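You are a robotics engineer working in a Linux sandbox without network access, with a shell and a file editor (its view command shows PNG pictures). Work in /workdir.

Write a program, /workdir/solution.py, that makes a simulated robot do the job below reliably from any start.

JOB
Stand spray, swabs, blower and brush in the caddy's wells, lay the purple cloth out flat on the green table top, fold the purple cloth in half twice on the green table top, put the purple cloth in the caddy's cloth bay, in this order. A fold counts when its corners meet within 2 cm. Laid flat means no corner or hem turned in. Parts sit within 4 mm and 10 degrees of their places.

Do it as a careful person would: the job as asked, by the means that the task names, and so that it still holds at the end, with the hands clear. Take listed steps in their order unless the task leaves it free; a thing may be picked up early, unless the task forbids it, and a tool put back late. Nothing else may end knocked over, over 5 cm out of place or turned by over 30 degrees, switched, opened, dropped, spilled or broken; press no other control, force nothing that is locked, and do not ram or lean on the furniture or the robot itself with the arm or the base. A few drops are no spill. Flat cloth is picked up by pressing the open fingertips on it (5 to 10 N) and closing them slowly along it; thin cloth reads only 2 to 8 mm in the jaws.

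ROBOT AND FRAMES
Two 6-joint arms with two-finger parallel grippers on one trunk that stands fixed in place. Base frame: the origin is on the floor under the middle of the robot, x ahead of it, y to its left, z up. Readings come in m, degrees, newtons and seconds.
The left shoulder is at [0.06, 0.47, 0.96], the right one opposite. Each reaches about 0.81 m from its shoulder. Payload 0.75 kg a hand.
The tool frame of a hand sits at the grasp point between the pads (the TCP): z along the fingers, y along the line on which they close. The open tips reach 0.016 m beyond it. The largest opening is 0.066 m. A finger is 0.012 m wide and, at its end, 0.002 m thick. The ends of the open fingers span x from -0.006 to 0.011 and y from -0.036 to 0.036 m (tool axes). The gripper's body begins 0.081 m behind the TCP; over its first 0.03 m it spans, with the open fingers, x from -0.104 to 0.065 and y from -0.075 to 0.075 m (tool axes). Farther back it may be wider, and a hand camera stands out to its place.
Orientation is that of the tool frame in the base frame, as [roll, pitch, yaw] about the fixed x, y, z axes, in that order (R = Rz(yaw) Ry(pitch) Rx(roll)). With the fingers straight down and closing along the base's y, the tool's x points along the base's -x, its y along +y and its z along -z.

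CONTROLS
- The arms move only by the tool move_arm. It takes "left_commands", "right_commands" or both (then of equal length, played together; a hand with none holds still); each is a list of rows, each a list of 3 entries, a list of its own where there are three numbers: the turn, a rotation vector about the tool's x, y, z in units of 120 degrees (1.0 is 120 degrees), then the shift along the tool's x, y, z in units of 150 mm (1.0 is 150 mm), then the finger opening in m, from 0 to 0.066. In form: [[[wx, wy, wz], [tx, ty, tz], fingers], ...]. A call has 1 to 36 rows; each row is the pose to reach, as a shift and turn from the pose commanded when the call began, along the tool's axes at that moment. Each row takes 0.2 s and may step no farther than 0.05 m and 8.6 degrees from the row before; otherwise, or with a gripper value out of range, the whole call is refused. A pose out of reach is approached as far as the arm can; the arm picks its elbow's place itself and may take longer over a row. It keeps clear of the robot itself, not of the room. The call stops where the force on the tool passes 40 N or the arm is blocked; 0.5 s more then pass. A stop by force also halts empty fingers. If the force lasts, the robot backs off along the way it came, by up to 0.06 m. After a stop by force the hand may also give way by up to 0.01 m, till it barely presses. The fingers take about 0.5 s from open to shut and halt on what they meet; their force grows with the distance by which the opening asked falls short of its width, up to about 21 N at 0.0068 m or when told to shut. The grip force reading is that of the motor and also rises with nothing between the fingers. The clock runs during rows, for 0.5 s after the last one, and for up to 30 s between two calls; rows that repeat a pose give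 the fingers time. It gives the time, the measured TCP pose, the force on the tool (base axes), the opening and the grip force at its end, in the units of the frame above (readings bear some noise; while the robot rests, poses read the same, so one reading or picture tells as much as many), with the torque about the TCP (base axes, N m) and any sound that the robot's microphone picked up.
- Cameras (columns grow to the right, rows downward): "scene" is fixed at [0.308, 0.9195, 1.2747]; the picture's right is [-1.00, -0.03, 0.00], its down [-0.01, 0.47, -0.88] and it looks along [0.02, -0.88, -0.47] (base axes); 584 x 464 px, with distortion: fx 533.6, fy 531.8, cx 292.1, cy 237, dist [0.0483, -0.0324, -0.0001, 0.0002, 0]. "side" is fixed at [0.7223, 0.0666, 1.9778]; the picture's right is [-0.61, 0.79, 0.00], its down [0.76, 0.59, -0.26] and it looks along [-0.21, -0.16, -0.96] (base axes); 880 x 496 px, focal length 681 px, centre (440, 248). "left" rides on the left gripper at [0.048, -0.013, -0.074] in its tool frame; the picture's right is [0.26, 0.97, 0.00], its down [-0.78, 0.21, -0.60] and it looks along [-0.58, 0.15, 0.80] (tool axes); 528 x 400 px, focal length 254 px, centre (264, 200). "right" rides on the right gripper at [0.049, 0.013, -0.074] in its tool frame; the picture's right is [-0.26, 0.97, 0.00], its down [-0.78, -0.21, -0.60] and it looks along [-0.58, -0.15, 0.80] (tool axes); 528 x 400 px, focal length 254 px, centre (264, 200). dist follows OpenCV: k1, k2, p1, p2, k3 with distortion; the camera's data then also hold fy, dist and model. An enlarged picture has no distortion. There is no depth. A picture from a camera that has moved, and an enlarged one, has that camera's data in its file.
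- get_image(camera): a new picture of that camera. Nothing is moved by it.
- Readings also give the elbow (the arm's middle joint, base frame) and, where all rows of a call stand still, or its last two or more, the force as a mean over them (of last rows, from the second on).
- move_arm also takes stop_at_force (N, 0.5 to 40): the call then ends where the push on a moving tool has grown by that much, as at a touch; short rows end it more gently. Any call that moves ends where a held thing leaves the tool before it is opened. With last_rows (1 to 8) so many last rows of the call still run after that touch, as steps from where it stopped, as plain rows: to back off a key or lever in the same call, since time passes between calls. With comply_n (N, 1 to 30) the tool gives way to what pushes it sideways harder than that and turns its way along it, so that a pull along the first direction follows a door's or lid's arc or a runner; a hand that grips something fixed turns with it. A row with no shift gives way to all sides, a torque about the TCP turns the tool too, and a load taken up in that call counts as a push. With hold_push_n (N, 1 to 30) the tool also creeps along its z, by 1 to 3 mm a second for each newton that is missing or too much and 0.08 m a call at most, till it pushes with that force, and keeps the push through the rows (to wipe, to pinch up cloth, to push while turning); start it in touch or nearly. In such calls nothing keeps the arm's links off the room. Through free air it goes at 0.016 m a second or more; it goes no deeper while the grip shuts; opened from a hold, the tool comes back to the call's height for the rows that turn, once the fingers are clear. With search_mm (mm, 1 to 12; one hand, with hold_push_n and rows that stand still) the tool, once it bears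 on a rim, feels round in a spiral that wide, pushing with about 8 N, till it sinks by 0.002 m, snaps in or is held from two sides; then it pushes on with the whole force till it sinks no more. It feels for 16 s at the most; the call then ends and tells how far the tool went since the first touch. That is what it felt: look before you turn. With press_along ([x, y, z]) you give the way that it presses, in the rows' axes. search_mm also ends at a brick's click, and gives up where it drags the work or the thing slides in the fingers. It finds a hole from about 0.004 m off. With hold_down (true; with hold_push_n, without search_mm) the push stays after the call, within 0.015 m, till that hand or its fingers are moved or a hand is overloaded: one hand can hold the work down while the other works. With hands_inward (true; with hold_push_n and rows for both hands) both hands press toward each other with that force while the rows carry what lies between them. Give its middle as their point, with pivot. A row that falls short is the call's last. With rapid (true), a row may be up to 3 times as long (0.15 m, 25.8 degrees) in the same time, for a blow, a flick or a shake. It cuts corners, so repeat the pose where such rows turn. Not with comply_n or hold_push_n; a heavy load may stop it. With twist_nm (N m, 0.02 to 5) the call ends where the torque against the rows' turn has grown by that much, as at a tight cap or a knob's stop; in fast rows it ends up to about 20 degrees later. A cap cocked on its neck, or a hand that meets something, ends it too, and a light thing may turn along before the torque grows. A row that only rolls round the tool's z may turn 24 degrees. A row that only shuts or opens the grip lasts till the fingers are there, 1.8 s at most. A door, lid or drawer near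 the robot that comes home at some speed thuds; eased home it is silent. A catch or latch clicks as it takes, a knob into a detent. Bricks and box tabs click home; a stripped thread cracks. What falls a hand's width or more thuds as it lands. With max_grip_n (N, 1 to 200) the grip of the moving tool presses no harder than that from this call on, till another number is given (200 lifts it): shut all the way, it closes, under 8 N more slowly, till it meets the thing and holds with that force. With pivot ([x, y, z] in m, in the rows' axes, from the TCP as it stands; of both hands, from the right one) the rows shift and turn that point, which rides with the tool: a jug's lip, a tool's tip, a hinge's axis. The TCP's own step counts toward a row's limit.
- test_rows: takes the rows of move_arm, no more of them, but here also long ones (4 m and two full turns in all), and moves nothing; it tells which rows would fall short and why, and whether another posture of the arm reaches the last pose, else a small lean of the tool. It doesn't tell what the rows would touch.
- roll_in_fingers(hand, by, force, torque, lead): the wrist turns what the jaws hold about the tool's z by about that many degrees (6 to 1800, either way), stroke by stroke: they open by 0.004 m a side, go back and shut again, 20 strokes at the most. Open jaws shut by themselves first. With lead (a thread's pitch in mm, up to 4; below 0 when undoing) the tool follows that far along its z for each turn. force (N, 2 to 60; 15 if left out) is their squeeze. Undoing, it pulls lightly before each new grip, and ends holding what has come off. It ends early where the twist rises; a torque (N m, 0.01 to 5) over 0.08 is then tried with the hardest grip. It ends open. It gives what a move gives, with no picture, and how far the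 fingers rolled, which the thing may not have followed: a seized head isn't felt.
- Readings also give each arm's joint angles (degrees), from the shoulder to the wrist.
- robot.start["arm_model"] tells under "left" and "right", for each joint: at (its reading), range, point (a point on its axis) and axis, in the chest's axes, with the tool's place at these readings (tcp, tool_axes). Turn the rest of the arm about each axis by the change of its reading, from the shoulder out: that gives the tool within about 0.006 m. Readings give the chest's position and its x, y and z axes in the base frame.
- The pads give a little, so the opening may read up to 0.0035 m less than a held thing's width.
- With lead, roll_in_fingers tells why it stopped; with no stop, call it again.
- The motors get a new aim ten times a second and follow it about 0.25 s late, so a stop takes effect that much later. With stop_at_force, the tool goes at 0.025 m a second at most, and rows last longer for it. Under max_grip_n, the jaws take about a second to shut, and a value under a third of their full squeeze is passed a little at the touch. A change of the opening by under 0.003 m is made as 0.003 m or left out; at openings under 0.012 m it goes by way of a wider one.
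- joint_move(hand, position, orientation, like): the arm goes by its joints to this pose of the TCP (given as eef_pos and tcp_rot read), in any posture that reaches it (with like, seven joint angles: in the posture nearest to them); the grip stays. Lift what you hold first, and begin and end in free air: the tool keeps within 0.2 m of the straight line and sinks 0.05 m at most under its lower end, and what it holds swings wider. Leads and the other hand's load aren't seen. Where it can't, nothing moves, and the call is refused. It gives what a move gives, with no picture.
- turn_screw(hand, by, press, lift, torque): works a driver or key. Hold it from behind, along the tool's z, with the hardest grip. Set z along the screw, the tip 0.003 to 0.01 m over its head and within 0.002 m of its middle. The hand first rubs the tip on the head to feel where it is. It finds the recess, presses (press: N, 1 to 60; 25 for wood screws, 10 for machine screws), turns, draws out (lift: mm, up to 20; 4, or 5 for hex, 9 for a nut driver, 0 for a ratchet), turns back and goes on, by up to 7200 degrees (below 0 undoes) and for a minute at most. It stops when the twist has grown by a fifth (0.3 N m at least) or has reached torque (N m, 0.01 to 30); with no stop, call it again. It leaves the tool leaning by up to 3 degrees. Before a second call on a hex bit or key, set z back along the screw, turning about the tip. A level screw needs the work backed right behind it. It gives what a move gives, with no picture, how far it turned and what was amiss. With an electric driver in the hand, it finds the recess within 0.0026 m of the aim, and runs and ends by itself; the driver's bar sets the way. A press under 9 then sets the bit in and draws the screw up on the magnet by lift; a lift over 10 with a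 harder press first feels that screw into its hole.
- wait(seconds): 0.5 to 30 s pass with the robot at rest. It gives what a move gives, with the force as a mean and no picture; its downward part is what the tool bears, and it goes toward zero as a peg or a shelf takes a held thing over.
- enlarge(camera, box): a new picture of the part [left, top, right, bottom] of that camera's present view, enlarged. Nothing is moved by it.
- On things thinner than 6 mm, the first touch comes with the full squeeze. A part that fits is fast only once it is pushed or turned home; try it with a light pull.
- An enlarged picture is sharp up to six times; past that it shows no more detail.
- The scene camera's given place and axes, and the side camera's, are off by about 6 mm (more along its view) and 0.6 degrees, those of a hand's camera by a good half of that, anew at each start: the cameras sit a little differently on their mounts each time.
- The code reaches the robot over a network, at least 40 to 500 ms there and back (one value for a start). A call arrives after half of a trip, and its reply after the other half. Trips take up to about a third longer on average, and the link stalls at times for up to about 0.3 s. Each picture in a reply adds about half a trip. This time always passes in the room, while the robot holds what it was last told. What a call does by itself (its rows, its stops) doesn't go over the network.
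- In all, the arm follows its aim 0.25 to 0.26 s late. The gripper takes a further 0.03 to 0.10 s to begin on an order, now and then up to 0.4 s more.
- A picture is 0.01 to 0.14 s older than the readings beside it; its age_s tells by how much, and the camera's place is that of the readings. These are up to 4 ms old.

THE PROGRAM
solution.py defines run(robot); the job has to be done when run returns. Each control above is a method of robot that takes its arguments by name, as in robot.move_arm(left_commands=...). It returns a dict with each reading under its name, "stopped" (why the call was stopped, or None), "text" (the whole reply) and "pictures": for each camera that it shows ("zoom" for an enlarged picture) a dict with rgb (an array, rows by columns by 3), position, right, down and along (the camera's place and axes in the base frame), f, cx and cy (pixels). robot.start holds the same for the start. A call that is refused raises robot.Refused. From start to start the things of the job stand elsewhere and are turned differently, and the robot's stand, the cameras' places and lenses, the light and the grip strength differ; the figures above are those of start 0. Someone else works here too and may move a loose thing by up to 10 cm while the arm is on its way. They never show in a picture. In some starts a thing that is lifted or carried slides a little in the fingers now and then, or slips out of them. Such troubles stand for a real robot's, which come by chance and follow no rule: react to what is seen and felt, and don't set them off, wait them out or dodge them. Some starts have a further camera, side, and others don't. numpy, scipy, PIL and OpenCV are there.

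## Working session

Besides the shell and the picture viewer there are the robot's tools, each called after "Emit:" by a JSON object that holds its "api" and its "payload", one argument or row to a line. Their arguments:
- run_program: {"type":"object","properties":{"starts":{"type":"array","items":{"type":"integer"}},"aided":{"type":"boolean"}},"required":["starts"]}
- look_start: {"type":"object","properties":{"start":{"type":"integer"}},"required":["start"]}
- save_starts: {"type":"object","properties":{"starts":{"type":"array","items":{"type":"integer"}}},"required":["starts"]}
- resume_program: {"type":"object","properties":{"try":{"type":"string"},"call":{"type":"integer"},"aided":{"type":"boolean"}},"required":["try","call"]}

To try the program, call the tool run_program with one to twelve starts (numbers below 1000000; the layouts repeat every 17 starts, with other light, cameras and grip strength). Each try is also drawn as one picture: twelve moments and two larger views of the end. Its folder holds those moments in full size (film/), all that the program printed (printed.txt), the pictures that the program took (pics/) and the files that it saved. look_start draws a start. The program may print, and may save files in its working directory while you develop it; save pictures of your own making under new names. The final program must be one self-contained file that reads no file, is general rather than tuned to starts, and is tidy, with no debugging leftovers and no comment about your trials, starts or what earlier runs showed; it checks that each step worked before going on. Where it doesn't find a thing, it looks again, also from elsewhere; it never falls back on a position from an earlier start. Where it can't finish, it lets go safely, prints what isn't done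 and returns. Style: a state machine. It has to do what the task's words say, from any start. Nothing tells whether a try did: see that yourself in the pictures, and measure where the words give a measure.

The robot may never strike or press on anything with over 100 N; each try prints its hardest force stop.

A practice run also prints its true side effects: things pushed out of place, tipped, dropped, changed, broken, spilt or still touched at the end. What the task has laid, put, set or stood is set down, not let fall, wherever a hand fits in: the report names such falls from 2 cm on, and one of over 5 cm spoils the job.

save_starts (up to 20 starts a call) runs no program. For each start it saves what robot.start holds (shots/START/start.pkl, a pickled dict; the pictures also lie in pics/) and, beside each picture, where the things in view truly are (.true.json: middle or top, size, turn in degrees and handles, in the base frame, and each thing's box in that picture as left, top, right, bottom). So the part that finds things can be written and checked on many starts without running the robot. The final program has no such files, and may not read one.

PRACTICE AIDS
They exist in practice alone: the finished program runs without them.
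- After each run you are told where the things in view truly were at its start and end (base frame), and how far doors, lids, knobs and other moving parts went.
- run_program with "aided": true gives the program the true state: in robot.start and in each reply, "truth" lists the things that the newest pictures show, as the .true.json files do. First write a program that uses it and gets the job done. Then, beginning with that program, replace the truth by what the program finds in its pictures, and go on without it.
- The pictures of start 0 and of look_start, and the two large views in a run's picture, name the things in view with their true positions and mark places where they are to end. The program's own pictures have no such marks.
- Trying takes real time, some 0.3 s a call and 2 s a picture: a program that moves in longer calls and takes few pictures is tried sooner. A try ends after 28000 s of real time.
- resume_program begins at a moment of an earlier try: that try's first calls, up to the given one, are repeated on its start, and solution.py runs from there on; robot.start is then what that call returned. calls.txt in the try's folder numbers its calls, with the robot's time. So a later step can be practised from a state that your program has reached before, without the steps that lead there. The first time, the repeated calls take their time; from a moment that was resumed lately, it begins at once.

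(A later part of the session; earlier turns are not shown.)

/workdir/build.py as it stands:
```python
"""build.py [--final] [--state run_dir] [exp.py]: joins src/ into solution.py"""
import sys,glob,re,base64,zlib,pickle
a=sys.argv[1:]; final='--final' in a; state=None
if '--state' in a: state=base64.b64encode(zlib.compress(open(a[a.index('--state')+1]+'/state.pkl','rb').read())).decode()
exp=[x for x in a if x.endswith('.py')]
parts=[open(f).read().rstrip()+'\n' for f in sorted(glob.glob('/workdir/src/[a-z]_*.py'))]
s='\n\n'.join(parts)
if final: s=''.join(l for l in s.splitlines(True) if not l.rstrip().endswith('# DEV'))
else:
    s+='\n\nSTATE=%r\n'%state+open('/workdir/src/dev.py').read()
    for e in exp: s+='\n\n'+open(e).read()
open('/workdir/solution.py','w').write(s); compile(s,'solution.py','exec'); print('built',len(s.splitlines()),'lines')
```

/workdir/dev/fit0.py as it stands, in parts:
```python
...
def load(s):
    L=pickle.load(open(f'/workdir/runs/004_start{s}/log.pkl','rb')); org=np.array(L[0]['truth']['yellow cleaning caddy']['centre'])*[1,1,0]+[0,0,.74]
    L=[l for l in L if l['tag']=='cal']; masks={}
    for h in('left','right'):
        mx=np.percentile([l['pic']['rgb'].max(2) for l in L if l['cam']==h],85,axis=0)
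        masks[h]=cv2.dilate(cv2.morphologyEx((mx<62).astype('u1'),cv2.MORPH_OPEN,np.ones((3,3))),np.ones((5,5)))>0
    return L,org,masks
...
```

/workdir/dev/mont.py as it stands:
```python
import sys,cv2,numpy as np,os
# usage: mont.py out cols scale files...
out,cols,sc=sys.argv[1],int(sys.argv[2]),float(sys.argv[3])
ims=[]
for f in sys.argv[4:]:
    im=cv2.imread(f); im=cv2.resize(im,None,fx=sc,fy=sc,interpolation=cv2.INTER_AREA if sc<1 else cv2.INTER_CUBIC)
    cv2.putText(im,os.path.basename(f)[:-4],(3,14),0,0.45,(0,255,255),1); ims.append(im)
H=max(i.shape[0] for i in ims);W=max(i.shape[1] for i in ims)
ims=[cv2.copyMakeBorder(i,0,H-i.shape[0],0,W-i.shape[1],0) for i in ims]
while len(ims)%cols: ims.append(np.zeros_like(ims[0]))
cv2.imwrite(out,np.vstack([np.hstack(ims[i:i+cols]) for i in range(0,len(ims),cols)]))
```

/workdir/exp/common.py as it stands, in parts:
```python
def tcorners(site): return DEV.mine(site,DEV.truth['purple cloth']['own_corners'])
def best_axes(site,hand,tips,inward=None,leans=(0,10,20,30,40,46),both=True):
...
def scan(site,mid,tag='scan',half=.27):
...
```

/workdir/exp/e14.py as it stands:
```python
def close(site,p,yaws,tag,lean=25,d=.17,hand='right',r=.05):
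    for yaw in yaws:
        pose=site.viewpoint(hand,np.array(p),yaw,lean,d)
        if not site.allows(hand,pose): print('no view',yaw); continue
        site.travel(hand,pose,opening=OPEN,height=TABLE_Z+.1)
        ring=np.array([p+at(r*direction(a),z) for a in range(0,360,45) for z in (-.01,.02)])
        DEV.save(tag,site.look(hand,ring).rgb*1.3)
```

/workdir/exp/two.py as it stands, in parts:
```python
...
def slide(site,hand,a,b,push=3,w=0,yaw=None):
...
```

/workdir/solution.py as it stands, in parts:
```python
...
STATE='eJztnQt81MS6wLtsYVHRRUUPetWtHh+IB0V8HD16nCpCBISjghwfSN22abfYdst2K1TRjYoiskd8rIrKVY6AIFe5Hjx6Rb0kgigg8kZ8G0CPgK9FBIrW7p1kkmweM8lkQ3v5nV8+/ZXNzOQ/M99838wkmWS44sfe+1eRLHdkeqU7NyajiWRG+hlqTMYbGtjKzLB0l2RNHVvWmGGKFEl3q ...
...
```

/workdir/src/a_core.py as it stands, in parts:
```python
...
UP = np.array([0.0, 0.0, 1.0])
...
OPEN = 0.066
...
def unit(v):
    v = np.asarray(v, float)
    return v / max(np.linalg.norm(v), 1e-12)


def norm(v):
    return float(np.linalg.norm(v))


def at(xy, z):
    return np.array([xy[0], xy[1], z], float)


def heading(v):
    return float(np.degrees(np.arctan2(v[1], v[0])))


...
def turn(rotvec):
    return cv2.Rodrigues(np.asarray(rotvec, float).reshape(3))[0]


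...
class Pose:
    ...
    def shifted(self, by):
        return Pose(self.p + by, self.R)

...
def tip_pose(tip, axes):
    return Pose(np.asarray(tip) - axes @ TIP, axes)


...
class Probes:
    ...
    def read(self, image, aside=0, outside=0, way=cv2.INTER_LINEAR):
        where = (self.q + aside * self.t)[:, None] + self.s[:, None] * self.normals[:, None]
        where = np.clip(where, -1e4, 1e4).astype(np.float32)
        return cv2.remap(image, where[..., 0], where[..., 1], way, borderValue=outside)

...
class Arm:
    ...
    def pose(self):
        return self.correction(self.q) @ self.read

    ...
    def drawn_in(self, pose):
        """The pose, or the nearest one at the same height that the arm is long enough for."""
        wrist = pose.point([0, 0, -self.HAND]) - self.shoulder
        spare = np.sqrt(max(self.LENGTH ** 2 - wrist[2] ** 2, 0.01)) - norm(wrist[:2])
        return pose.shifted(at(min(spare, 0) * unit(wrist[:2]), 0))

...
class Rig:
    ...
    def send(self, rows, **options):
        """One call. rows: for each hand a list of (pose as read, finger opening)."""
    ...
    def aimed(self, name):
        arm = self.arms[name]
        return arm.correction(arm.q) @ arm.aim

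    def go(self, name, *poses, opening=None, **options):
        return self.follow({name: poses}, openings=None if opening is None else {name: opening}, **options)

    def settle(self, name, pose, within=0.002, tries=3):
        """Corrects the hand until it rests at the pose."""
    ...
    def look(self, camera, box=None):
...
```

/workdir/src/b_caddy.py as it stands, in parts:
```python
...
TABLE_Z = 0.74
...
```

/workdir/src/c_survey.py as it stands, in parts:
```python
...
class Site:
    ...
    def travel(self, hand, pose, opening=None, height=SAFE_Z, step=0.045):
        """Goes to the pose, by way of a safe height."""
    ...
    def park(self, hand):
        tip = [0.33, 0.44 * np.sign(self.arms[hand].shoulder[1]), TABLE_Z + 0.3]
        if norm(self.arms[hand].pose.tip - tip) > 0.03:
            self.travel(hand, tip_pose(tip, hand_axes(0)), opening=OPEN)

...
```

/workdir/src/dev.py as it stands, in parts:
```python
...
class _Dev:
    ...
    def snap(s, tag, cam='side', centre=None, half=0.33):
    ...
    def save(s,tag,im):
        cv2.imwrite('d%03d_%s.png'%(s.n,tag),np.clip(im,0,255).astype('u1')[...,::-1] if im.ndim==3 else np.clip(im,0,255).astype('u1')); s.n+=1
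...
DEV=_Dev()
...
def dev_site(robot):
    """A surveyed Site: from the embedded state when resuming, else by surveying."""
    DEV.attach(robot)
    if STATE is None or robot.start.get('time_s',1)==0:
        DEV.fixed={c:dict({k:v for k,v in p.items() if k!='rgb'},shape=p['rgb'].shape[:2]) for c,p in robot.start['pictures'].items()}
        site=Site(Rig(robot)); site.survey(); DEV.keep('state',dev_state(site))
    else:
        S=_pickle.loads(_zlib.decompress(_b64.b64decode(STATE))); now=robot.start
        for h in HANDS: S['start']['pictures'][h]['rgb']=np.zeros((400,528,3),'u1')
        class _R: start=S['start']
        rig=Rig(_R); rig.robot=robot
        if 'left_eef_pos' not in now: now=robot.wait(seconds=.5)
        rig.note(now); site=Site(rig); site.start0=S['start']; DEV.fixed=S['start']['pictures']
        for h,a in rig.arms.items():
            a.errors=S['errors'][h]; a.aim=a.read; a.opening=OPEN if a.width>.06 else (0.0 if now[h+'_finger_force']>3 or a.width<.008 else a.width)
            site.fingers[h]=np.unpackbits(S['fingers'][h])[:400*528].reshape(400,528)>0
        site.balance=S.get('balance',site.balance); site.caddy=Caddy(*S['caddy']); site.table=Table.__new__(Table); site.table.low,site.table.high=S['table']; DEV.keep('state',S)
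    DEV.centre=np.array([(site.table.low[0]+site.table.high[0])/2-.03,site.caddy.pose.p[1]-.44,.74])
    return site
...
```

```bash
cd /workdir && cat src/d_stock.py
```

```text
# ------------------------------------------------------------------ standing the things in their wells

class Stocker:
    """Finds the four things, picks them up and seats them."""

    GRIP_Z, BACK_OFF = 0.046, 0.1
    SLANTS = ((15, 0.34), (25, 0.36), (0, 0.34), (35, 0.42), (-15, 0.34))
    PAD = np.array([0.002, 0.0, 0.0])

    def __init__(self, site):
        self.site, self.rig, self.arms, self.things = site, site.rig, site.arms, site.things
        self.seated = []
        self.hand = self.held = None    # the hand that holds a thing, and the thing in that hand's frame
        self.looks = 0                  # how many pictures agree on how it is held

    # ---- looking

    def glance(self, target, asides=(0,)):
        """A slanting picture of a place on the table, by a hand that can get one; else None."""
        target = at(target, TABLE_Z + 0.03)
        for hand in [self.hand] if self.hand else HANDS if target[1] > -0.15 else HANDS[::-1]:
            for aside, (lean, distance) in itertools.product(asides, self.SLANTS):
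                pose = self.site.viewpoint(hand, target, self.arms[hand].bearing(target) + aside, lean, distance)
                if pose.p[0] > 0.15 and self.site.allows(hand, pose):
                    self.site.use(hand)
                    self.site.travel(hand, pose, opening=None if self.hand else OPEN)
                    self.site.views.append(self.site.look(hand))
                    return self.site.views[-1]
        return None

    def notice(self, view):
        """Takes note of the loose things that stand in a picture. Returns their names."""
        names = []
        for name in SHAPES:
            if name not in self.seated:
                known = self.things.get(name)
                thing = Evidence(name, [view]).standing(self.site.table, known and known.foot)
                if thing and (known is None or known.tilt < 1):
                    self.things[name] = thing
                    names.append(name)
        DEV.view("notice", view, caddy=self.site.caddy.place); DEV.things(self.site, names)  # DEV
        return names

    def lookouts(self):
        """Places to look at: first along the near edge, where most can be seen, then all over the table."""
        low, high = self.site.table.low, self.site.table.high
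        ys = np.arange(high[1] - 0.1, low[1], -0.17)
        return ([(low[0] + 0.1, y) for y in ys[:4]] + [(low[0] + 0.28, y) for y in ys]
                + [(low[0] + 0.1, y) for y in ys[4:]] + [(low[0] + 0.04, y - 0.08) for y in ys[:4]])

    def take_stock(self):
        for place in self.lookouts():
            view = self.glance(place)
            if view:
                self.notice(view)
            if len(self.things) == len(SHAPES):
                return

    def seek(self, name, near=None):
        """Looks for a thing until it is found, standing or lying."""
        places = self.lookouts()
        if near is not None:
            places = [near[:2]] + sorted(places, key=lambda place: norm(near[:2] - place))
        self.things.pop(name, None)
        for place in places:
            view = self.glance(place)
            if view is None:
                continue
            self.notice(view)
            guesses = list(filter(None, (self.things.pop(name, None), Evidence(name, [view]).lying(self.site.table))))
            if guesses:
                # from one side alone, a standing thing can look like a lying one
                view = self.glance(guesses[0].along(0.04), (60, -60, 40, -40, 20, -20, 0)) or view
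                found = list(filter(None, map(Evidence(name, [view]).again, guesses)))
                DEV.view("seek", view, caddy=self.site.caddy.place); DEV.show("   seek", [(round(t.fit, 2), round(t.tilt)) for t in guesses], [(round(t.fit, 2), round(t.tilt)) for t in found])  # DEV
                if found:
                    self.things[name] = max(found, key=lambda thing: thing.fit + 0.15 * (thing.tilt < 1))
                    return self.things[name]
        raise Trouble(f"the {name} was not found")

    def feel_and_see(self):
        """Looks at the held thing. Returns it as it is now, and the picture."""
        if self.arms[self.hand].width < 0.003:
            raise Trouble(f"the {self.held.name} is not in the hand")
        view = self.site.look(self.hand)
        hidden, view.hidden = view.hidden, np.zeros_like(view.hidden)
        found = Evidence(self.held.name, [view]).held(view.hand, self.held.moved(view.hand))
        if found.fit > 0.5 * Thing.SURE:
            now, ends = found.moved(view.hand.inverse()), np.array([0.0, 0.08])
            slid = np.linalg.norm(now.along(ends) - self.held.along(ends), axis=1).max() > 0.004
            self.looks = 1 if slid else self.looks + 1
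            self.held = self.held.blended(now, 1 / min(self.looks, 4))
        thing = self.held.moved(view.hand)
        DEV.view("held", view, caddy=self.site.caddy.place, thing=(found.name, found.foot, found.axis))  # DEV
        DEV.show("   held", round(found.fit, 2), self.looks, (self.held.along(self.GRIP_Z) * 1e3).round(1), self.held.axis.round(3), view.width)  # DEV
        view.hidden = hidden | ndimage.binary_dilation(thing.mask(view), iterations=2)
        return thing, view

    def follow_caddy(self, view, guess=None):
        """Notes how the caddy has shifted, and the seated things with it. Returns whether it was seen."""
        view = copy.copy(view)
        for name in self.things:
            view.hidden = view.hidden | ndimage.binary_dilation(self.things[name].mask(view), iterations=3)
        caddy = (guess or self.site.caddy).refit(view, [name for name in SHAPES if name not in self.seated])
        if caddy:
            self.site.caddy = caddy
            for name in self.seated:
                self.things[name] = Thing(name, caddy.well(name, Caddy.FLOOR_Z))
        return caddy is not None

    def find_caddy_again(self):
        was = self.site.caddy.pose.p
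        for offset in ((0, 0.03), (-0.06, -0.06), (0, 0.12), (0.06, -0.1)):
            view = self.glance(was[:2] + offset)
            caddy = view and Caddy.search([view])
            if caddy and self.follow_caddy(view, caddy) and self.follow_caddy(view):
                DEV.show("   caddy again", self.site.caddy.place)  # DEV
                return
        raise Trouble("the caddy is not to be seen")

    # ---- planning

    def room(self, pose, opening, but=None):
        skin = pose.point(hand_skin(opening))
        return min(self.site.room(skin, but), skin[:, 2].min() - TABLE_Z + 0.005)

    def backed_off(self, pose, by=BACK_OFF):
        return pose.shifted(-by * pose.R[:, 2])

    def within_reach(self, hand, pose):
        return self.site.allows(hand, pose.shifted(-0.008 * UP), pose.shifted(0.07 * UP), self.backed_off(pose))

    def upright_at(self, hand, held, foot):
        """The best pose in which the hand has the held thing upright at `foot`, or None."""
        opening, bearing, options = 2 * held.shape.r.max() + 0.01, self.arms[hand].bearing(foot), []
        for yaw in np.arange(-165, 166, 15):
            R = spin(bearing + yaw) @ swing(FINGERS_DOWN @ held.axis, UP) @ FINGERS_DOWN
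            pose = Pose(foot - R @ held.foot, R)
            room = min(self.room(self.backed_off(pose, by).shifted(0.004 * UP), opening, held.name)
                       for by in (0, 0.03, 0.06))
            if room > 0.003:
                options.append(((yaw / 45) ** 2 + (max(0.014 - room, 0) / 0.004) ** 2, pose))
        options.sort(key=lambda option: option[0])
        return next((pose for _, pose in options if self.within_reach(hand, pose)), None)

    def grasps(self, hand, thing):
        """The grasps of a thing that the hand has room and reach for, the best first."""
        point, options = thing.along(self.GRIP_Z), []
        bearing = self.arms[hand].bearing(point)
        if thing.tilt < 45:
            ways = [(((lean - 10) / 20) ** 2 + (yaw / 60) ** 2, hand_axes(bearing + yaw, lean))
                    for lean in (0, 10, 20, 30, 38) for yaw in np.arange(-105, 106, 15)]
        else:
            foot = heading(-thing.axis)
            ways = [(((lean - 40) / 6) ** 2 + (wrap(yaw - bearing) / 90) ** 2, hand_axes(yaw, lean, foot))
                    for lean in (46, 40, 34, 28, 15, 0, -15, -30) for yaw in (foot, foot + 180)]
        for cost, R in ways:
            pose = Pose(point - R @ self.PAD, R)
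            too_low = TABLE_Z + 0.005 - pose.point(hand_skin(OPEN))[:, 2].min()
            pose = self.backed_off(pose, max(too_low, 0) / -R[2, 2])
            room = min(self.room(self.backed_off(pose, by), OPEN, thing.name) for by in (0, 0.03, 0.06, 0.1))
            if room > 0.006 and too_low < 0.014:
                options.append((cost + (max(0.025 - room, 0) / 0.008) ** 2, pose))
        options.sort(key=lambda option: option[0])
        return (pose for _, pose in options if self.within_reach(hand, pose))

    def free_spots(self, name, near):
        """Bare places on the table that the left hand reaches with ease, the nearest first."""
        table, ring = self.site.table, np.r_[[[0, 0]], 0.045 * direction(np.arange(0, 360, 30)).T]
        xs, ys = (np.arange(low + 0.06, high - 0.06, 0.025) for low, high in zip(table.low, table.high))
        spots = np.array([(x, y) for x in xs for y in ys
                          if 0.3 < norm(self.arms["left"].shoulder[:2] - (x, y)) < 0.585])
        around = np.concatenate([spots[:, None] + ring, np.full((len(spots), len(ring), 1), TABLE_Z)], 2)
        bare = np.max([view.sample(is_green(view.rgb) & ~view.hidden, around) for view in self.site.views], 0) > 0.5
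        rooms = {i: self.site.room(at(spots[i], TABLE_Z + 0.02)[None], name) for i in np.nonzero(bare.all(1))[0]}
        order = sorted(rooms, key=lambda i: norm(spots[i] - near[:2]) + 6 * max(0.1 - rooms[i], 0))
        return [at(spots[i], TABLE_Z) for i in order if rooms[i] > 0.045]

    def fit_to_seat(self, hand, held):
        """The pose in which the thing, held like this, is in its well; None if it cannot be put in so."""
        if hand == "left" and -held.axis[2] > np.cos(np.radians(27)) and abs(held.along(self.GRIP_Z)[0]) < 0.024:
            return self.upright_at(hand, held, self.site.caddy.well(held.name, Caddy.FLOOR_Z))
        return None

    def fit_to_stand(self, hand, held, near):
        """The pose in which the thing, held like this, stands on a free spot; None if there is none."""
        if -held.axis[2] > np.cos(np.radians(64)):
            spots = [spot for spot in self.free_spots(held.name, near) if norm(spot - self.arms[hand].shoulder) < 0.78]
            return next(filter(None, (self.upright_at(hand, held, spot) for spot in spots[:24:2])), None)
        return None

    def fit_to_lay(self, hand, held, near):
        """The pose in which the thing lies on a free spot, its foot away from the left shoulder; or None."""
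        level = swing(FINGERS_DOWN @ held.axis, at(FINGERS_DOWN @ held.axis, 0)) @ FINGERS_DOWN
        for spot in self.free_spots(held.name, near)[:24]:
            R = spin(self.arms["left"].bearing(spot) - heading(-level @ held.axis)) @ level
            pose = Pose(spot + UP * held.shape.radii[6] - R @ held.along(self.GRIP_Z), R)
            if self.site.room(pose.point(held.skin()), held.name) > 0.03 and self.within_reach(hand, pose):
                return pose
        return None

    def plan_pick(self, thing):
        """A hand and a grasp: to seat the thing at once, else to stand it nearer, else to lay it better."""
        purposes = (self.fit_to_seat,
                    lambda hand, held: self.fit_to_stand(hand, held, thing.foot),
                    lambda hand, held: thing.tilt > 45 and self.fit_to_lay(hand, held, thing.foot))
        for purpose in purposes:
            for hand in HANDS:
                tried = set()
                for grasp in self.grasps(hand, thing):
                    held = thing.moved(grasp.inverse())
                    if round(held.axis[0], 1) not in tried and purpose(hand, held):
                        return hand, grasp
                    tried.add(round(held.axis[0], 1))
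        raise Trouble(f"no hand can take the {thing.name}")

    # ---- handling

    def pick(self, hand, name, grasp):
        """Takes a thing with the planned grasp. Returns False if it has meanwhile gone from there."""
        site, arm, thing = self.site, self.arms[hand], self.things[name]
        site.use(hand)
        site.travel(hand, self.backed_off(grasp), opening=OPEN)
        view = site.look(hand)
        self.notice(view)
        found = Evidence(name, [view]).again(thing)
        if found is None:
            return False
        grasp = grasp.shifted(at(found.along(self.GRIP_Z) - thing.along(self.GRIP_Z), 0))
        if min(self.room(self.backed_off(grasp, by), OPEN, name) for by in (0, 0.03, 0.06)) < 0.002:
            return False
        grip = grasp.local(found.along(self.GRIP_Z))
        arm.aim = arm.read
        site.move(hand, self.backed_off(grasp, 0.085), grasp, step=0.025)
        for corrections_left in (2, 1, 0):
            view = site.look(hand)
            found = Evidence(name, [view]).again(found)
            DEV.view("around", view, caddy=self.site.caddy.place); DEV.show("   around", found and (round(found.fit, 2), (view.hand.local(found.along(self.GRIP_Z)) * 1e3).round(1)))  # DEV
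            if found is None:
                site.move(hand, self.backed_off(grasp), step=0.025)
                return False
            miss = found.along(self.GRIP_Z) - view.hand.point(grip)
            if norm(miss) < 0.003 or not corrections_left:
                break
            aim = self.rig.aimed(hand).shifted(miss)
            site.move(hand, self.backed_off(aim, 0.025), aim, step=0.025)
        self.rig.set_fingers({hand: 0.0}, rows=3)
        held = found.moved(arm.pose.inverse())
        self.hand, self.held, self.looks = hand, Thing(name, held.foot * [1, 0, 1], held.axis * [1, 0, 1]), 1
        del self.things[name]
        self.feel_and_see()
        self.lift(0.025)
        return True

    def lift(self, height):
        """Raises the held thing until all of it is this high over the table, even if it slides meanwhile."""
        for _ in range(3):
            here = self.rig.aimed(self.hand)
            short = TABLE_Z + height - self.arms[self.hand].pose.point(self.held.skin())[:, 2].min()
            if short < 0.008:
                return
            self.site.move(self.hand, self.arms[self.hand].drawn_in(here.shifted(UP * short)), step=0.02)
            self.feel_and_see()

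    def carry(self, goal):
        """Brings the hand over a pose, with its load no higher than it has to be."""
        hand, arm = self.hand, self.arms[self.hand]
        skin = np.r_[hand_skin(arm.width), self.held.skin()]

        def raised(pose, height):
            lowest = pose.point(self.held.skin())[:, 2].min()
            return arm.drawn_in(pose.shifted(UP * (TABLE_Z + height - lowest)))

        for height in (0.03, 0.06, 0.09, 0.14):
            ends = raised(self.rig.aimed(hand), height), raised(goal, height)
            swept = [arm.between(*ends, share).point(skin) for share in np.linspace(0, 1, 25)]
            if min(min(self.site.room(points), points[:, 2].min() - TABLE_Z) for points in swept) > 0.02:
                break
        self.lift(height)
        self.site.move(hand, raised(goal, height), step=0.03)

    def aim_at(self, thing, foot):
        """Brings the held thing upright to `foot`; the last bit is always the same way down, against play."""
        upright = swing(thing.axis, UP) if thing.tilt > 1.5 else np.eye(3)
        here = self.rig.aimed(self.hand)
        pose = Pose(foot - upright @ thing.foot, upright) @ here
        way = [pose.shifted(by) for by in (0.02 * UP + 0.004 * pose.R[:, 1], 0.016 * UP, 0 * UP)]
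        if thing.foot[2] < foot[2] + 0.004:
            way.insert(0, here.shifted(0.012 * UP))
        self.site.move(self.hand, *way, step=0.012)

    def press_down(self, depth):
        """Lets the hand sink by so much, or until it bears on something. Returns how far it sank."""
        arm = self.arms[self.hand]
        top = arm.pose.p[2]
        for _ in range(4):
            was = arm.pose.p[2]
            self.rig.send({self.hand: [(arm.aim, 0.0)] * 14}, hold_push_n=3, press_along=(-UP @ arm.aim.R).tolist())
            if top - arm.pose.p[2] > depth or was - arm.pose.p[2] < 0.006:
                break
        return top - arm.pose.p[2]

    def seat(self):
        """Lowers the held thing into its well, watching both. Returns False if it has to be brought anew."""
        name, unseen, misses, aims = self.held.name, 0, 0, 0
        while misses < 5:
            thing, view = self.feel_and_see()
            unseen = 0 if self.follow_caddy(view) else unseen + 1
            well = self.site.caddy.well(name)
            aim = well + (0, 1.5, -1.5, 3, -3)[misses] * 0.001 * unit(at(well - view.pose.p, 0))
            miss, height = norm((thing.foot - aim)[:2]), thing.foot[2] - well[2]
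            DEV.show("   seat", unseen, ((thing.foot - well) * 1e3).round(1), round(thing.tilt, 1), DEV.offset(name))  # DEV
            if unseen > 1 or thing.tilt > 12 or aims > 12:
                self.site.move(self.hand, self.rig.aimed(self.hand).shifted(0.04 * UP), step=0.02)
                if unseen:
                    self.find_caddy_again()
                return False
            if height < 0.009 and thing.tilt < 3 and miss < 0.0008 + 0.00015 * aims:
                sank = self.press_down(height + 0.016)
                DEV.show("   pressed", round(sank * 1e3, 1), round((height - sank) * 1e3, 1), DEV.offset(name))  # DEV
                if height - sank < -0.011:
                    return True
                misses, aims = misses + 1, 0
                self.site.move(self.hand, self.rig.aimed(self.hand).shifted((0.025 + sank) * UP), step=0.012)
            else:
                self.aim_at(thing, aim + 0.004 * UP)
                aims += 1
        return False

    def set_down(self, goal):
        """Puts the held thing on the table, the hand at about this pose."""
        self.carry(goal)
        standing = abs((goal.R @ self.held.axis)[2]) > 0.8
        foot = goal.point(self.held.foot)
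        for _ in range(3 if standing else 0):
            thing, _ = self.feel_and_see()
            if thing.tilt < 3 and thing.foot[2] < TABLE_Z + 0.012:
                break
            self.aim_at(thing, foot + 0.006 * UP)
        self.press_down(0.1)
        self.let_go()

    def let_go(self):
        hand, arm = self.hand, self.arms[self.hand]
        thing = self.held.moved(arm.pose)
        self.rig.set_fingers({hand: 2 * thing.shape.r.max() + 0.012}, rows=3)
        self.hand = self.held = None
        self.things[thing.name] = thing
        self.site.move(hand, arm.drawn_in(self.backed_off(self.rig.aimed(hand), 0.115)), step=0.025)
        self.rig.set_fingers({hand: OPEN})
        arm.aim = arm.read

    def is_seated(self, name, view):
        """Whether the picture shows the thing upright on the floor of its well."""
        self.follow_caddy(view)
        floor = self.site.caddy.well(name, Caddy.FLOOR_Z)
        thing = Evidence(name, [view]).upright([floor[:2]], floor[2])
        DEV.view("seated", view, caddy=self.site.caddy.place); DEV.show("   seated?", round(thing.fit, 2), ((thing.along(0.06) - floor - 0.06 * UP) * 1e3).round(1), round(thing.tilt, 1), DEV.offset(name))  # DEV
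        return thing.fit > 0.75 * Thing.SURE and norm((thing.foot - floor)[:2]) < 0.006
```

```bash
cd /workdir && ls runs | tail -40 && ls runs/027_start3 runs/021_start3 && cat dev/show.sh && cat runs/021_start3/printed.txt | tail -30
```

```text
003_start0
004_start14
004_start3
004_start6
005_start7
005_start8
006_start7
006_start8
007_start3
008_start3
009_start3
010_start3
011_start3
012_start3
013_start3
014_start3
015_start3
016_start3
017_start3
018_start3
019_start3
020_start3
021_start3
022_start3
023_start12
023_start4
023_start8
024_start12
024_start2
024_start8
025_start0
025_start2
025_start4
025_start8
026_start5
026_start8
027_start3
runs/021_start3:
calls.txt
d000_scan.png
d001_r_pre.png
d002_moved.png
d003_l_pre.png
d004_hang.png
d005_hang.png
d006_laid.png
d007_laid.png
d008_scan.png
film
film.png
pics
printed.txt
solution.py
state.pkl
v001_scan.pkl
v002_scan.pkl
v003_scan.pkl
v004_scan.pkl
v005_scan.pkl
v006_scan.pkl

runs/027_start3:
calls.txt
d000_s.png
d001_c3.png
d002_c3.png
d003_c3.png
d004_c1.png
d005_c1.png
d006_pre.png
d007_post.png
d008_pulled.png
d009_pulled.png
d010_rel.png
d011_c3.png
d012_c3.png
film
film.png
pics
printed.txt
solution.py
state.pkl
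#!/bin/bash
# show.sh run_dir cols scale [glob]
python3 /workdir/dev/mont.py /workdir/dev/m.png $2 $3 $(ls /workdir/runs/$1/${4:-d*}.png)
scan area 0.54 True open 0.51 [[0.605, -0.063, 0.742], [0.332, -0.153, 0.741], [0.404, -0.285, 0.758], [0.537, -0.32, 0.741]]
     1 [ 0.337 -0.153] q0.33 a105 b1.2 c0.1 r3.4 u0.015 d4.7
     2 [ 0.411 -0.285] q0.01 a102 b1.1 c1.1 r8.5 u0.118 d6.8
     0 [ 0.6   -0.063] q0.00 a58 b1.2 c1.1 r8.7 u0.140 d5.4
-18.5726592359667 42.839031390296505
grab right [ 0.421 -0.276] yaw 43 lean 0 tilt -0.3 0.0023 4.7 z 0.026
  snap 2 moved [[0.608, -0.066, 0.742], [0.332, -0.151, 0.741], [0.382, -0.383, 0.776], [0.53, -0.322, 0.741]] 0.56 0.795 {}
grab left [ 0.361 -0.148] yaw -64 lean 38 tilt -0.1 0.0019 30.6 z 0.014
leans [[25, 35, 55, 65], [0, 0, 10, 20]] None [0.0017, 0.0023]
  snap 4 hang [[0.6, -0.023, 0.816], [0.617, -0.046, 1.062], [0.616, -0.333, 1.079], [0.636, -0.31, 0.836]] 0.12 1.097 {}
  snap 5 hang [[0.588, -0.023, 0.818], [0.617, -0.046, 1.062], [0.616, -0.333, 1.079], [0.637, -0.309, 0.835]] 0.11 1.097 {}
leans [[60, 30, 10, 0, 0], [15, 0, 0, 0, 0]] None [0.0019, 0.0023]
  snap 6 laid [[0.573, 0.013, 0.741], [0.319, -0.026, 0.741], [0.326, -0.326, 0.761], [0.558, -0.274, 0.762]] 0.82 0.777 {}
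  snap 7 laid [[0.573, 0.013, 0.741], [0.319, -0.026, 0.741], [0.326, -0.326, 0.761], [0.558, -0.274, 0.762]] 0.82 0.777 {}
scan area 0.91 True open 0.84 [[0.571, 0.015, 0.741], [0.321, -0.021, 0.741], [0.323, -0.324, 0.743], [0.555, -0.272, 0.762]]
     0 [0.571 0.017] q0.68 a87 b1.2 c0.2 r0.0 u0.066 d1.7
     2 [ 0.321 -0.325] q0.00 a42 b6.8 c0.4 r2.8 u0.136 d2.7
```

```bash
cd /workdir && cat shots/3/pics/*side.true.json 2>/dev/null | head -c 3000; ls shots/3 shots/3/pics | head -20
```

```text
{"time_s": 0.0, "things": [{"name": "blue spray bottle", "centre": [0.345, 0.308, 0.79], "size": [0.034, 0.034, 0.1], "yaw": 56.0, "tilt": 0, "foot_top_z": [0.74, 0.84], "box": [328, 72, 348, 104]}, {"name": "white swab pot", "centre": [0.314, 0.147, 0.777], "size": [0.046, 0.046, 0.074], "yaw": -174.0, "tilt": 0, "foot_top_z": [0.74, 0.814], "box": [333, 143, 359, 175]}, {"name": "red dust blower", "centre": [0.334, 0.236, 0.794], "size": [0.049, 0.047, 0.108], "yaw": -68.0, "tilt": 0, "foot_top_z": [0.74, 0.848], "box": [331, 104, 354, 133]}, {"name": "dusting brush", "centre": [0.306, 0.041, 0.793], "size": [0.029, 0.028, 0.106], "yaw": -149.0, "tilt": 0, "foot_top_z": [0.74, 0.846], "box": [346, 190, 362, 207]}, {"name": "purple cloth", "centre": [0.588, -0.215, 0.753], "corners": [[0.526, -0.133, 0.743], [0.562, -0.341, 0.741], [0.676, -0.274, 0.741], [0.579, -0.1, 0.75]], "top_z": 0.79, "own_corners": [[0.579, -0.1, 0.75], [0.541, -0.179, 0.741], [0.562, -0.341, 0.741], [0.681, -0.206, 0.741]], "lies_open": 0.24, "box": [485, 230, 578, 341]}, {"name": "green table top", "top": [0.536, -0.108, 0.74], "size": [1.056, 0.503], "yaw": 90.0}, {"name": "caddy's cloth bay", "top": [0.5, 0.126, 0.744], "size": [0.202, 0.202], "yaw": -90.0}, {"name": "yellow cleaning caddy", "centre":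 [0.5, 0.19, 0.753], "size": [0.34, 0.21, 0.026], "yaw": -90.0, "tilt": 0, "foot_top_z": [0.74, 0.766], "box": [358, 38, 494, 205]}]}shots/3:
pics
start.pkl

shots/3/pics:
000_left.json
000_left.png
000_left.true.json
000_right.json
000_right.png
000_right.true.json
000_scene.json
000_scene.png
000_scene.true.json
000_side.json
000_side.png
000_side.true.json
```

```bash
cd /workdir && python3 dev/mont.py dev/m.png 4 0.9 runs/021_start3/d000_scan.png runs/021_start3/d004_hang.png runs/021_start3/d005_hang.png runs/021_start3/d008_scan.png runs/027_start3/d000_s.png runs/027_start3/d001_c3.png runs/027_start3/d002_c3.png runs/027_start3/d004_c1.png
```

```text
(no output)
```

View /workdir/dev/m.png

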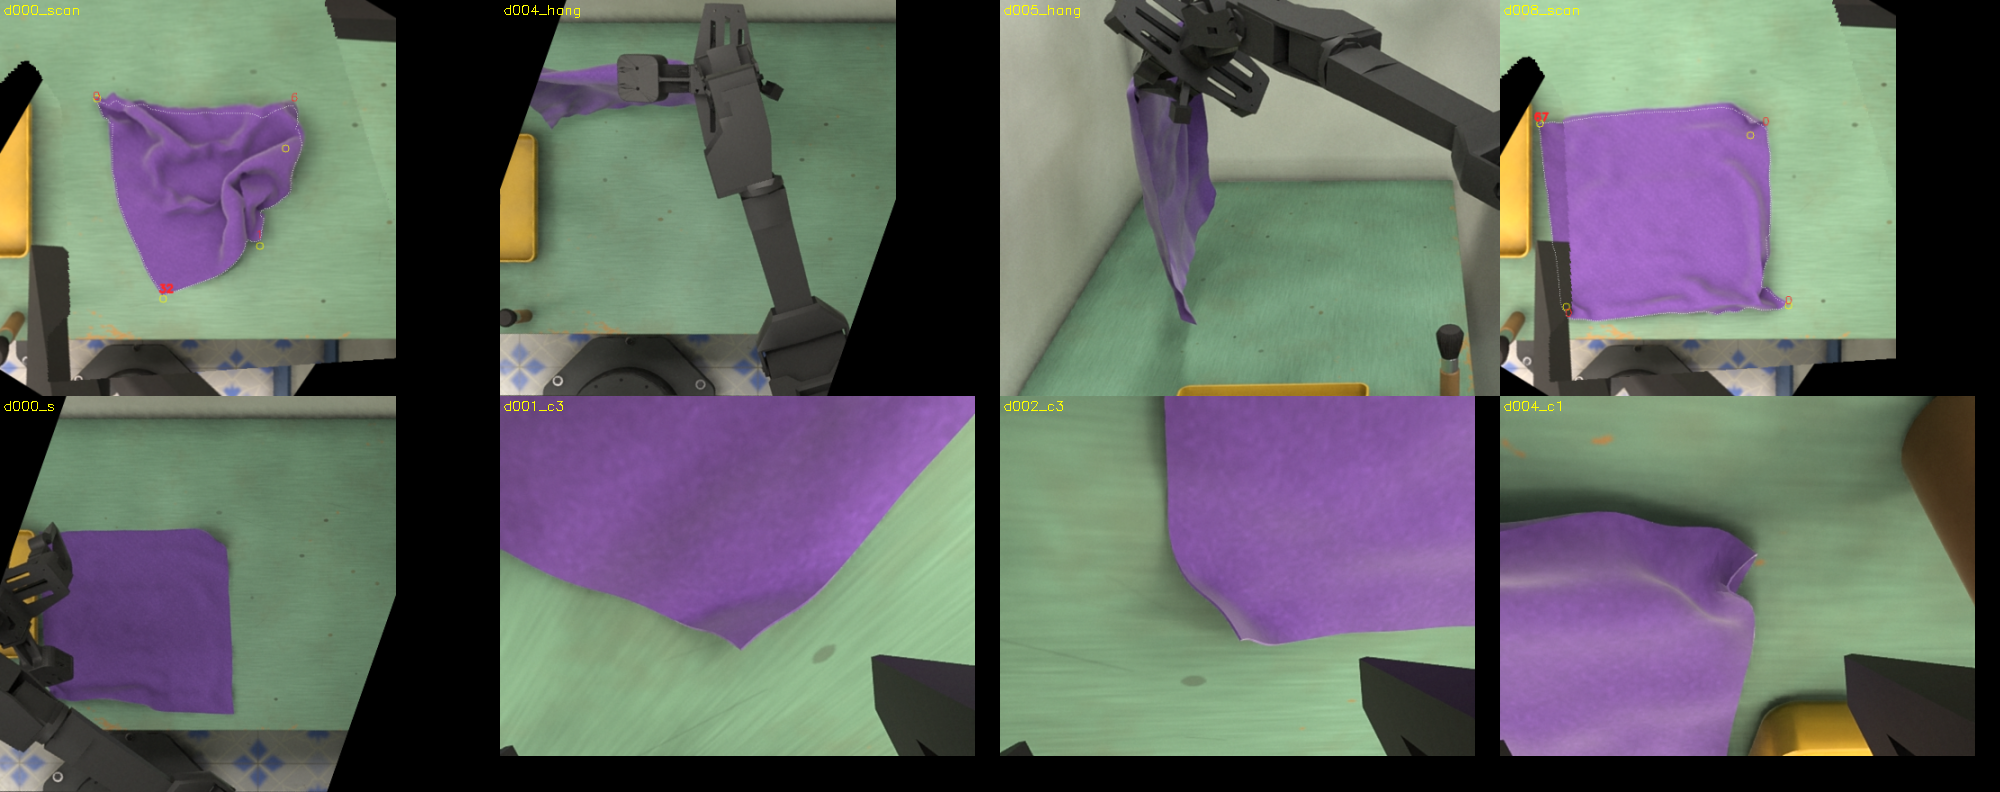

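```bash
cd /workdir && mkdir -p states && cp runs/007_start3/state.pkl states/3.pkl && cp runs/024_start12/state.pkl states/12.pkl && for s in 0 2 4 8; do cp runs/025_start$s/state.pkl states/$s.pkl; done && python3 - <<'E'
import re
s=open('build.py').read()
s=s.replace("""if '--state' in a: state=base64.b64encode(zlib.compress(open(a[a.index('--state')+1]+'/state.pkl','rb').read())).decode()""",
"""if '--state' in a: state=base64.b64encode(zlib.compress(pickle.dumps([pickle.load(open(f,'rb')) for f in glob.glob('/workdir/states/*.pkl')]))).decode()""")
s=s.replace('[--state run_dir]','[--state (embeds states/*.pkl)]')
open('build.py','w').write(s)
s=open('src/dev.py').read()
s=s.replace("""S=_pickle.loads(_zlib.decompress(_b64.b64decode(STATE))); now=robot.start""",
"""here=np.array(robot.get_image(camera='scene')['pictures']['scene']['position']); now=robot.start
        S=min(_pickle.loads(_zlib.decompress(_b64.b64decode(STATE))),key=lambda S:norm(S['start']['pictures']['scene']['position']-here))""")
open('src/dev.py','w').write(s)
E
cat > exp/three.py <<'E'
def down(arm): return (-UP@arm.aim.R).tolist()
def touch(site,hand,xy,R,w,push,rows=5):
    rig=site.rig; arm=site.arms[hand]
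    site.travel(hand,tip_pose(at(xy,TABLE_Z+.045),R),opening=w,height=TABLE_Z+.08); arm.aim=arm.read
    low=tip_pose(at(xy,TABLE_Z+.008),R); rig.go(hand,low,step=.02); rig.settle(hand,low,tries=1)
    rig.send({hand:[(arm.aim,w)]*rows},hold_push_n=push,press_along=down(arm))
def rise(site,hand,h=.06):
    arm=site.arms[hand]; site.rig.go(hand,arm.drawn_in(site.rig.aimed(hand).shifted(UP*h)),step=.025); arm.aim=arm.read
def iron(site,hand,p,out,tilt=3,push=4,w=OPEN,tag=None):
    rig=site.rig; arm=site.arms[hand]; out=unit(out)
    R=best_axes(site,hand,[p,p+w*out],heading(out)+90); R=turn(np.radians(tilt)*np.cross(at(out,0),UP))@R
    touch(site,hand,p,R,0,push); a=arm.pose.tip
    if tag: DEV.save(tag+'_pre',rig.look(hand).rgb)
    rig.send({hand:[(arm.aim.shifted(at(out*k/2,0)),k) for k in list(np.linspace(0,w,9)[1:])+[w]]},hold_push_n=push,press_along=down(arm))
    print('iron',((a-at(p,TABLE_Z))*1e3).round(),((arm.pose.tip-a)*1e3).round(),'tilt %.1f'%np.degrees(np.arcsin(arm.pose.R[2,1])))
    if tag: DEV.save(tag+'_post',rig.look(hand).rgb)
    rise(site,hand)
E
cat > exp/r.py <<'E'
def run(robot):
    site=dev_site(robot); rig=site.rig; site.park('left'); DEV.snap('s'); T=tcorners(site)[:,:2]
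    out=unit(T[3]-T[1]); iron(site,'right',T[3]-.035*out,out,tag='i3'); DEV.snap('i3'); T=tcorners(site)
    close(site,T[3]-[0,0,.005],(-40,80),'c3'); T=T[:,:2]
    out=unit(T[1]-T[3]); iron(site,'right',T[1]-.045*out,out,tag='i1'); DEV.snap('i1'); T=tcorners(site)
    close(site,T[1],(80,),'c1')
    scan(site,T.mean(0)[:2])
E
python3 build.py --state exp/common.py exp/two.py exp/e14.py exp/three.py exp/r.py
```

```text
built 1958 lines
```

Emit:
{"api": "resume_program", "payload": {
  "try": "022_start3",
  "call": 218,
  "aided": true
}}

```text
start 3: the program ran to its end; ended at 412 s after 33 calls; force stops 0; side effects: none; picture: runs/028_start3/film.png
truly, at the start (base frame, m): blue spray bottle middle [0.345, 0.308, 0.79], turned 56.0 degrees; white swab pot middle [0.314, 0.147, 0.777], turned -174.0 degrees; red dust blower middle [0.334, 0.236, 0.794], turned -68.0 degrees; dusting brush middle [0.306, 0.041, 0.793], turned -149.0 degrees; purple cloth middle [0.588, -0.215, 0.753], its own corners [[0.579, -0.1, 0.75], [0.541, -0.179, 0.741], [0.562, -0.341, 0.741], [0.681, -0.206, 0.741]], 24% lying open; green table top top [0.536, -0.108, 0.74], turned 90.0 degrees; caddy's cloth bay top [0.5, 0.126, 0.744], turned -90.0 degrees; yellow cleaning caddy middle [0.5, 0.19, 0.753], turned -90.0 degrees
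truly, at the end (base frame, m): blue spray bottle middle [0.345, 0.308, 0.79], turned 56.0 degrees; white swab pot middle [0.314, 0.147, 0.777], turned -174.0 degrees; red dust blower middle [0.334, 0.236, 0.794], turned -68.0 degrees; dusting brush middle [0.306, 0.041, 0.793], turned -149.0 degrees; purple cloth middle [0.457, -0.144, 0.743], its own corners [[0.606, 0.02, 0.741], [0.358, 0.0, 0.741], [0.302, -0.306, 0.744], [0.608, -0.289, 0.757]], 91% lying open; green table top top [0.536, -0.108, 0.74], turned 90.0 degrees; caddy's cloth bay top [0.5, 0.126, 0.744], turned -90.0 degrees; yellow cleaning caddy middle [0.5, 0.19, 0.753], turned -90.0 degrees
  snap 0 s [[0.607, 0.02, 0.741], [0.356, -0.002, 0.741], [0.302, -0.307, 0.743], [0.589, -0.275, 0.769]] 0.92 0.769 {}
iron [2. 0. 2.] [ 17. -17.   2.] tilt -3.1
  snap 3 i3 [[0.607, 0.02, 0.741], [0.355, -0.002, 0.741], [0.302, -0.307, 0.743], [0.607, -0.289, 0.757]] 0.93 0.758 {}
iron [0. 0. 1.] [-15.  19.   2.] tilt 3.2
  snap 8 i1 [[0.606, 0.02, 0.741], [0.358, 0.0, 0.741], [0.302, -0.306, 0.744], [0.608, -0.289, 0.757]] 0.91 0.76 {}
scan area 0.99 True open 0.91 [[0.604, 0.022, 0.741], [0.356, 0.003, 0.741], [0.299, -0.303, 0.744], [0.605, -0.287, 0.757]]
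     2 [ 0.303 -0.301] q0.58 a82 b1.8 c0.3 r2.9 u0.023 d4.2
     None [0.334 0.007] q0.20 a109 b0.6 c0.2 r0.9 u0.058 d21.8
     0 [0.605 0.022] q0.14 a91 b1.3 c0.4 r6.4 u0.087 d1.3
     3 [ 0.609 -0.286] q0.08 a86 b1.1 c0.2 r8.8 u0.017 d4.2
```

```bash
cd /workdir && dev/show.sh 028_start3 4 0.9
```

```text
(no output)
```

View /workdir/dev/m.png

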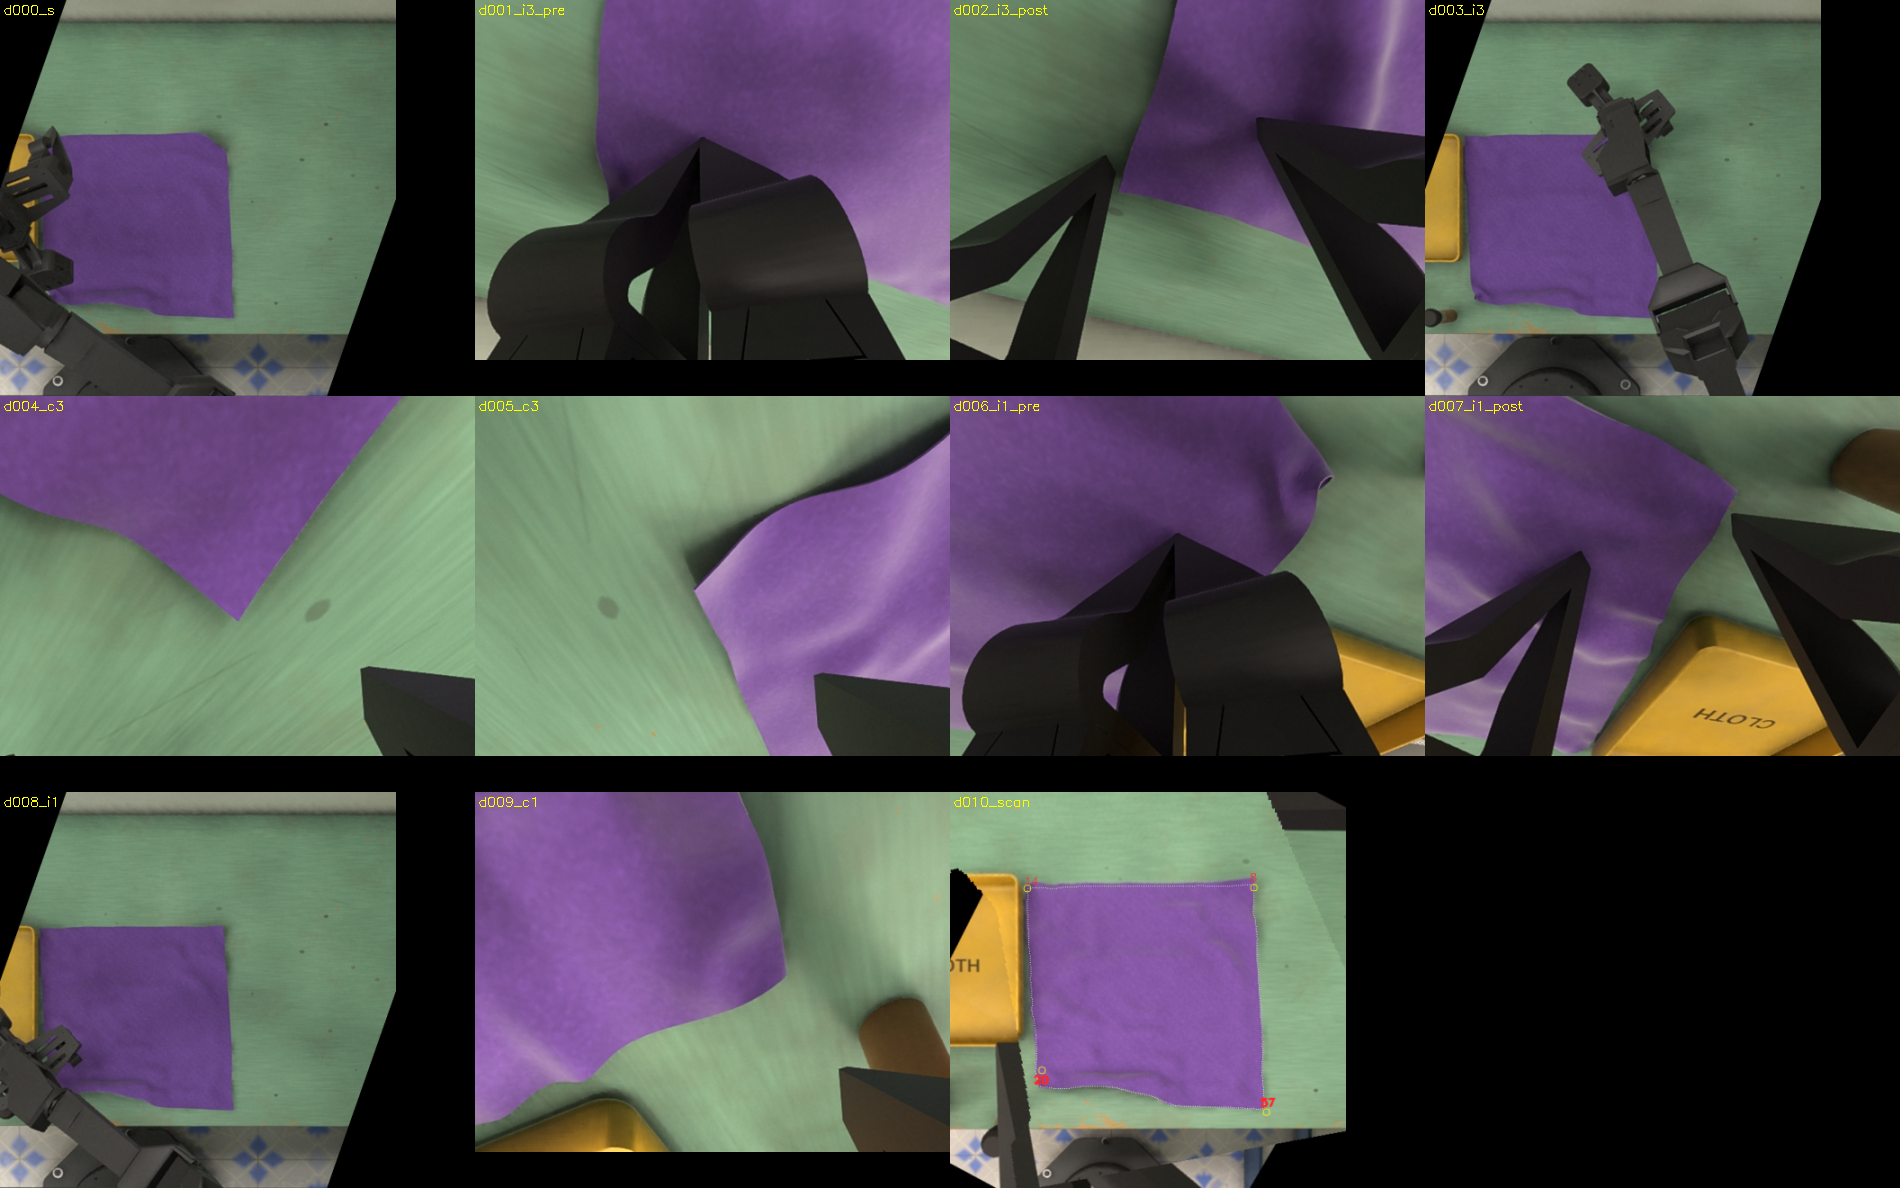

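```bash
cd /workdir && cat > exp/r.py <<'E'
def run(robot):
    site=dev_site(robot); rig=site.rig; DEV.snap('s'); T=tcorners(site)[:,:2]
    close(site,at(T[1]-[.015,.02],TABLE_Z),(175,130),'c1',lean=40,d=.17)
    slide(site,'right',T[1]+[-.008,-.012],T[1]+[.04,-.012],push=4); DEV.snap('sl'); T=tcorners(site)
    close(site,T[1],(80,),'c1')
    scan(site,T.mean(0)[:2])
E
python3 build.py --state exp/common.py exp/two.py exp/e14.py exp/three.py exp/r.py; tail -3 runs/028_start3/calls.txt
```

```text
built 1957 lines
249 411.1 s move_arm
250 411.2 s enlarge
251 412.3 s wait
```

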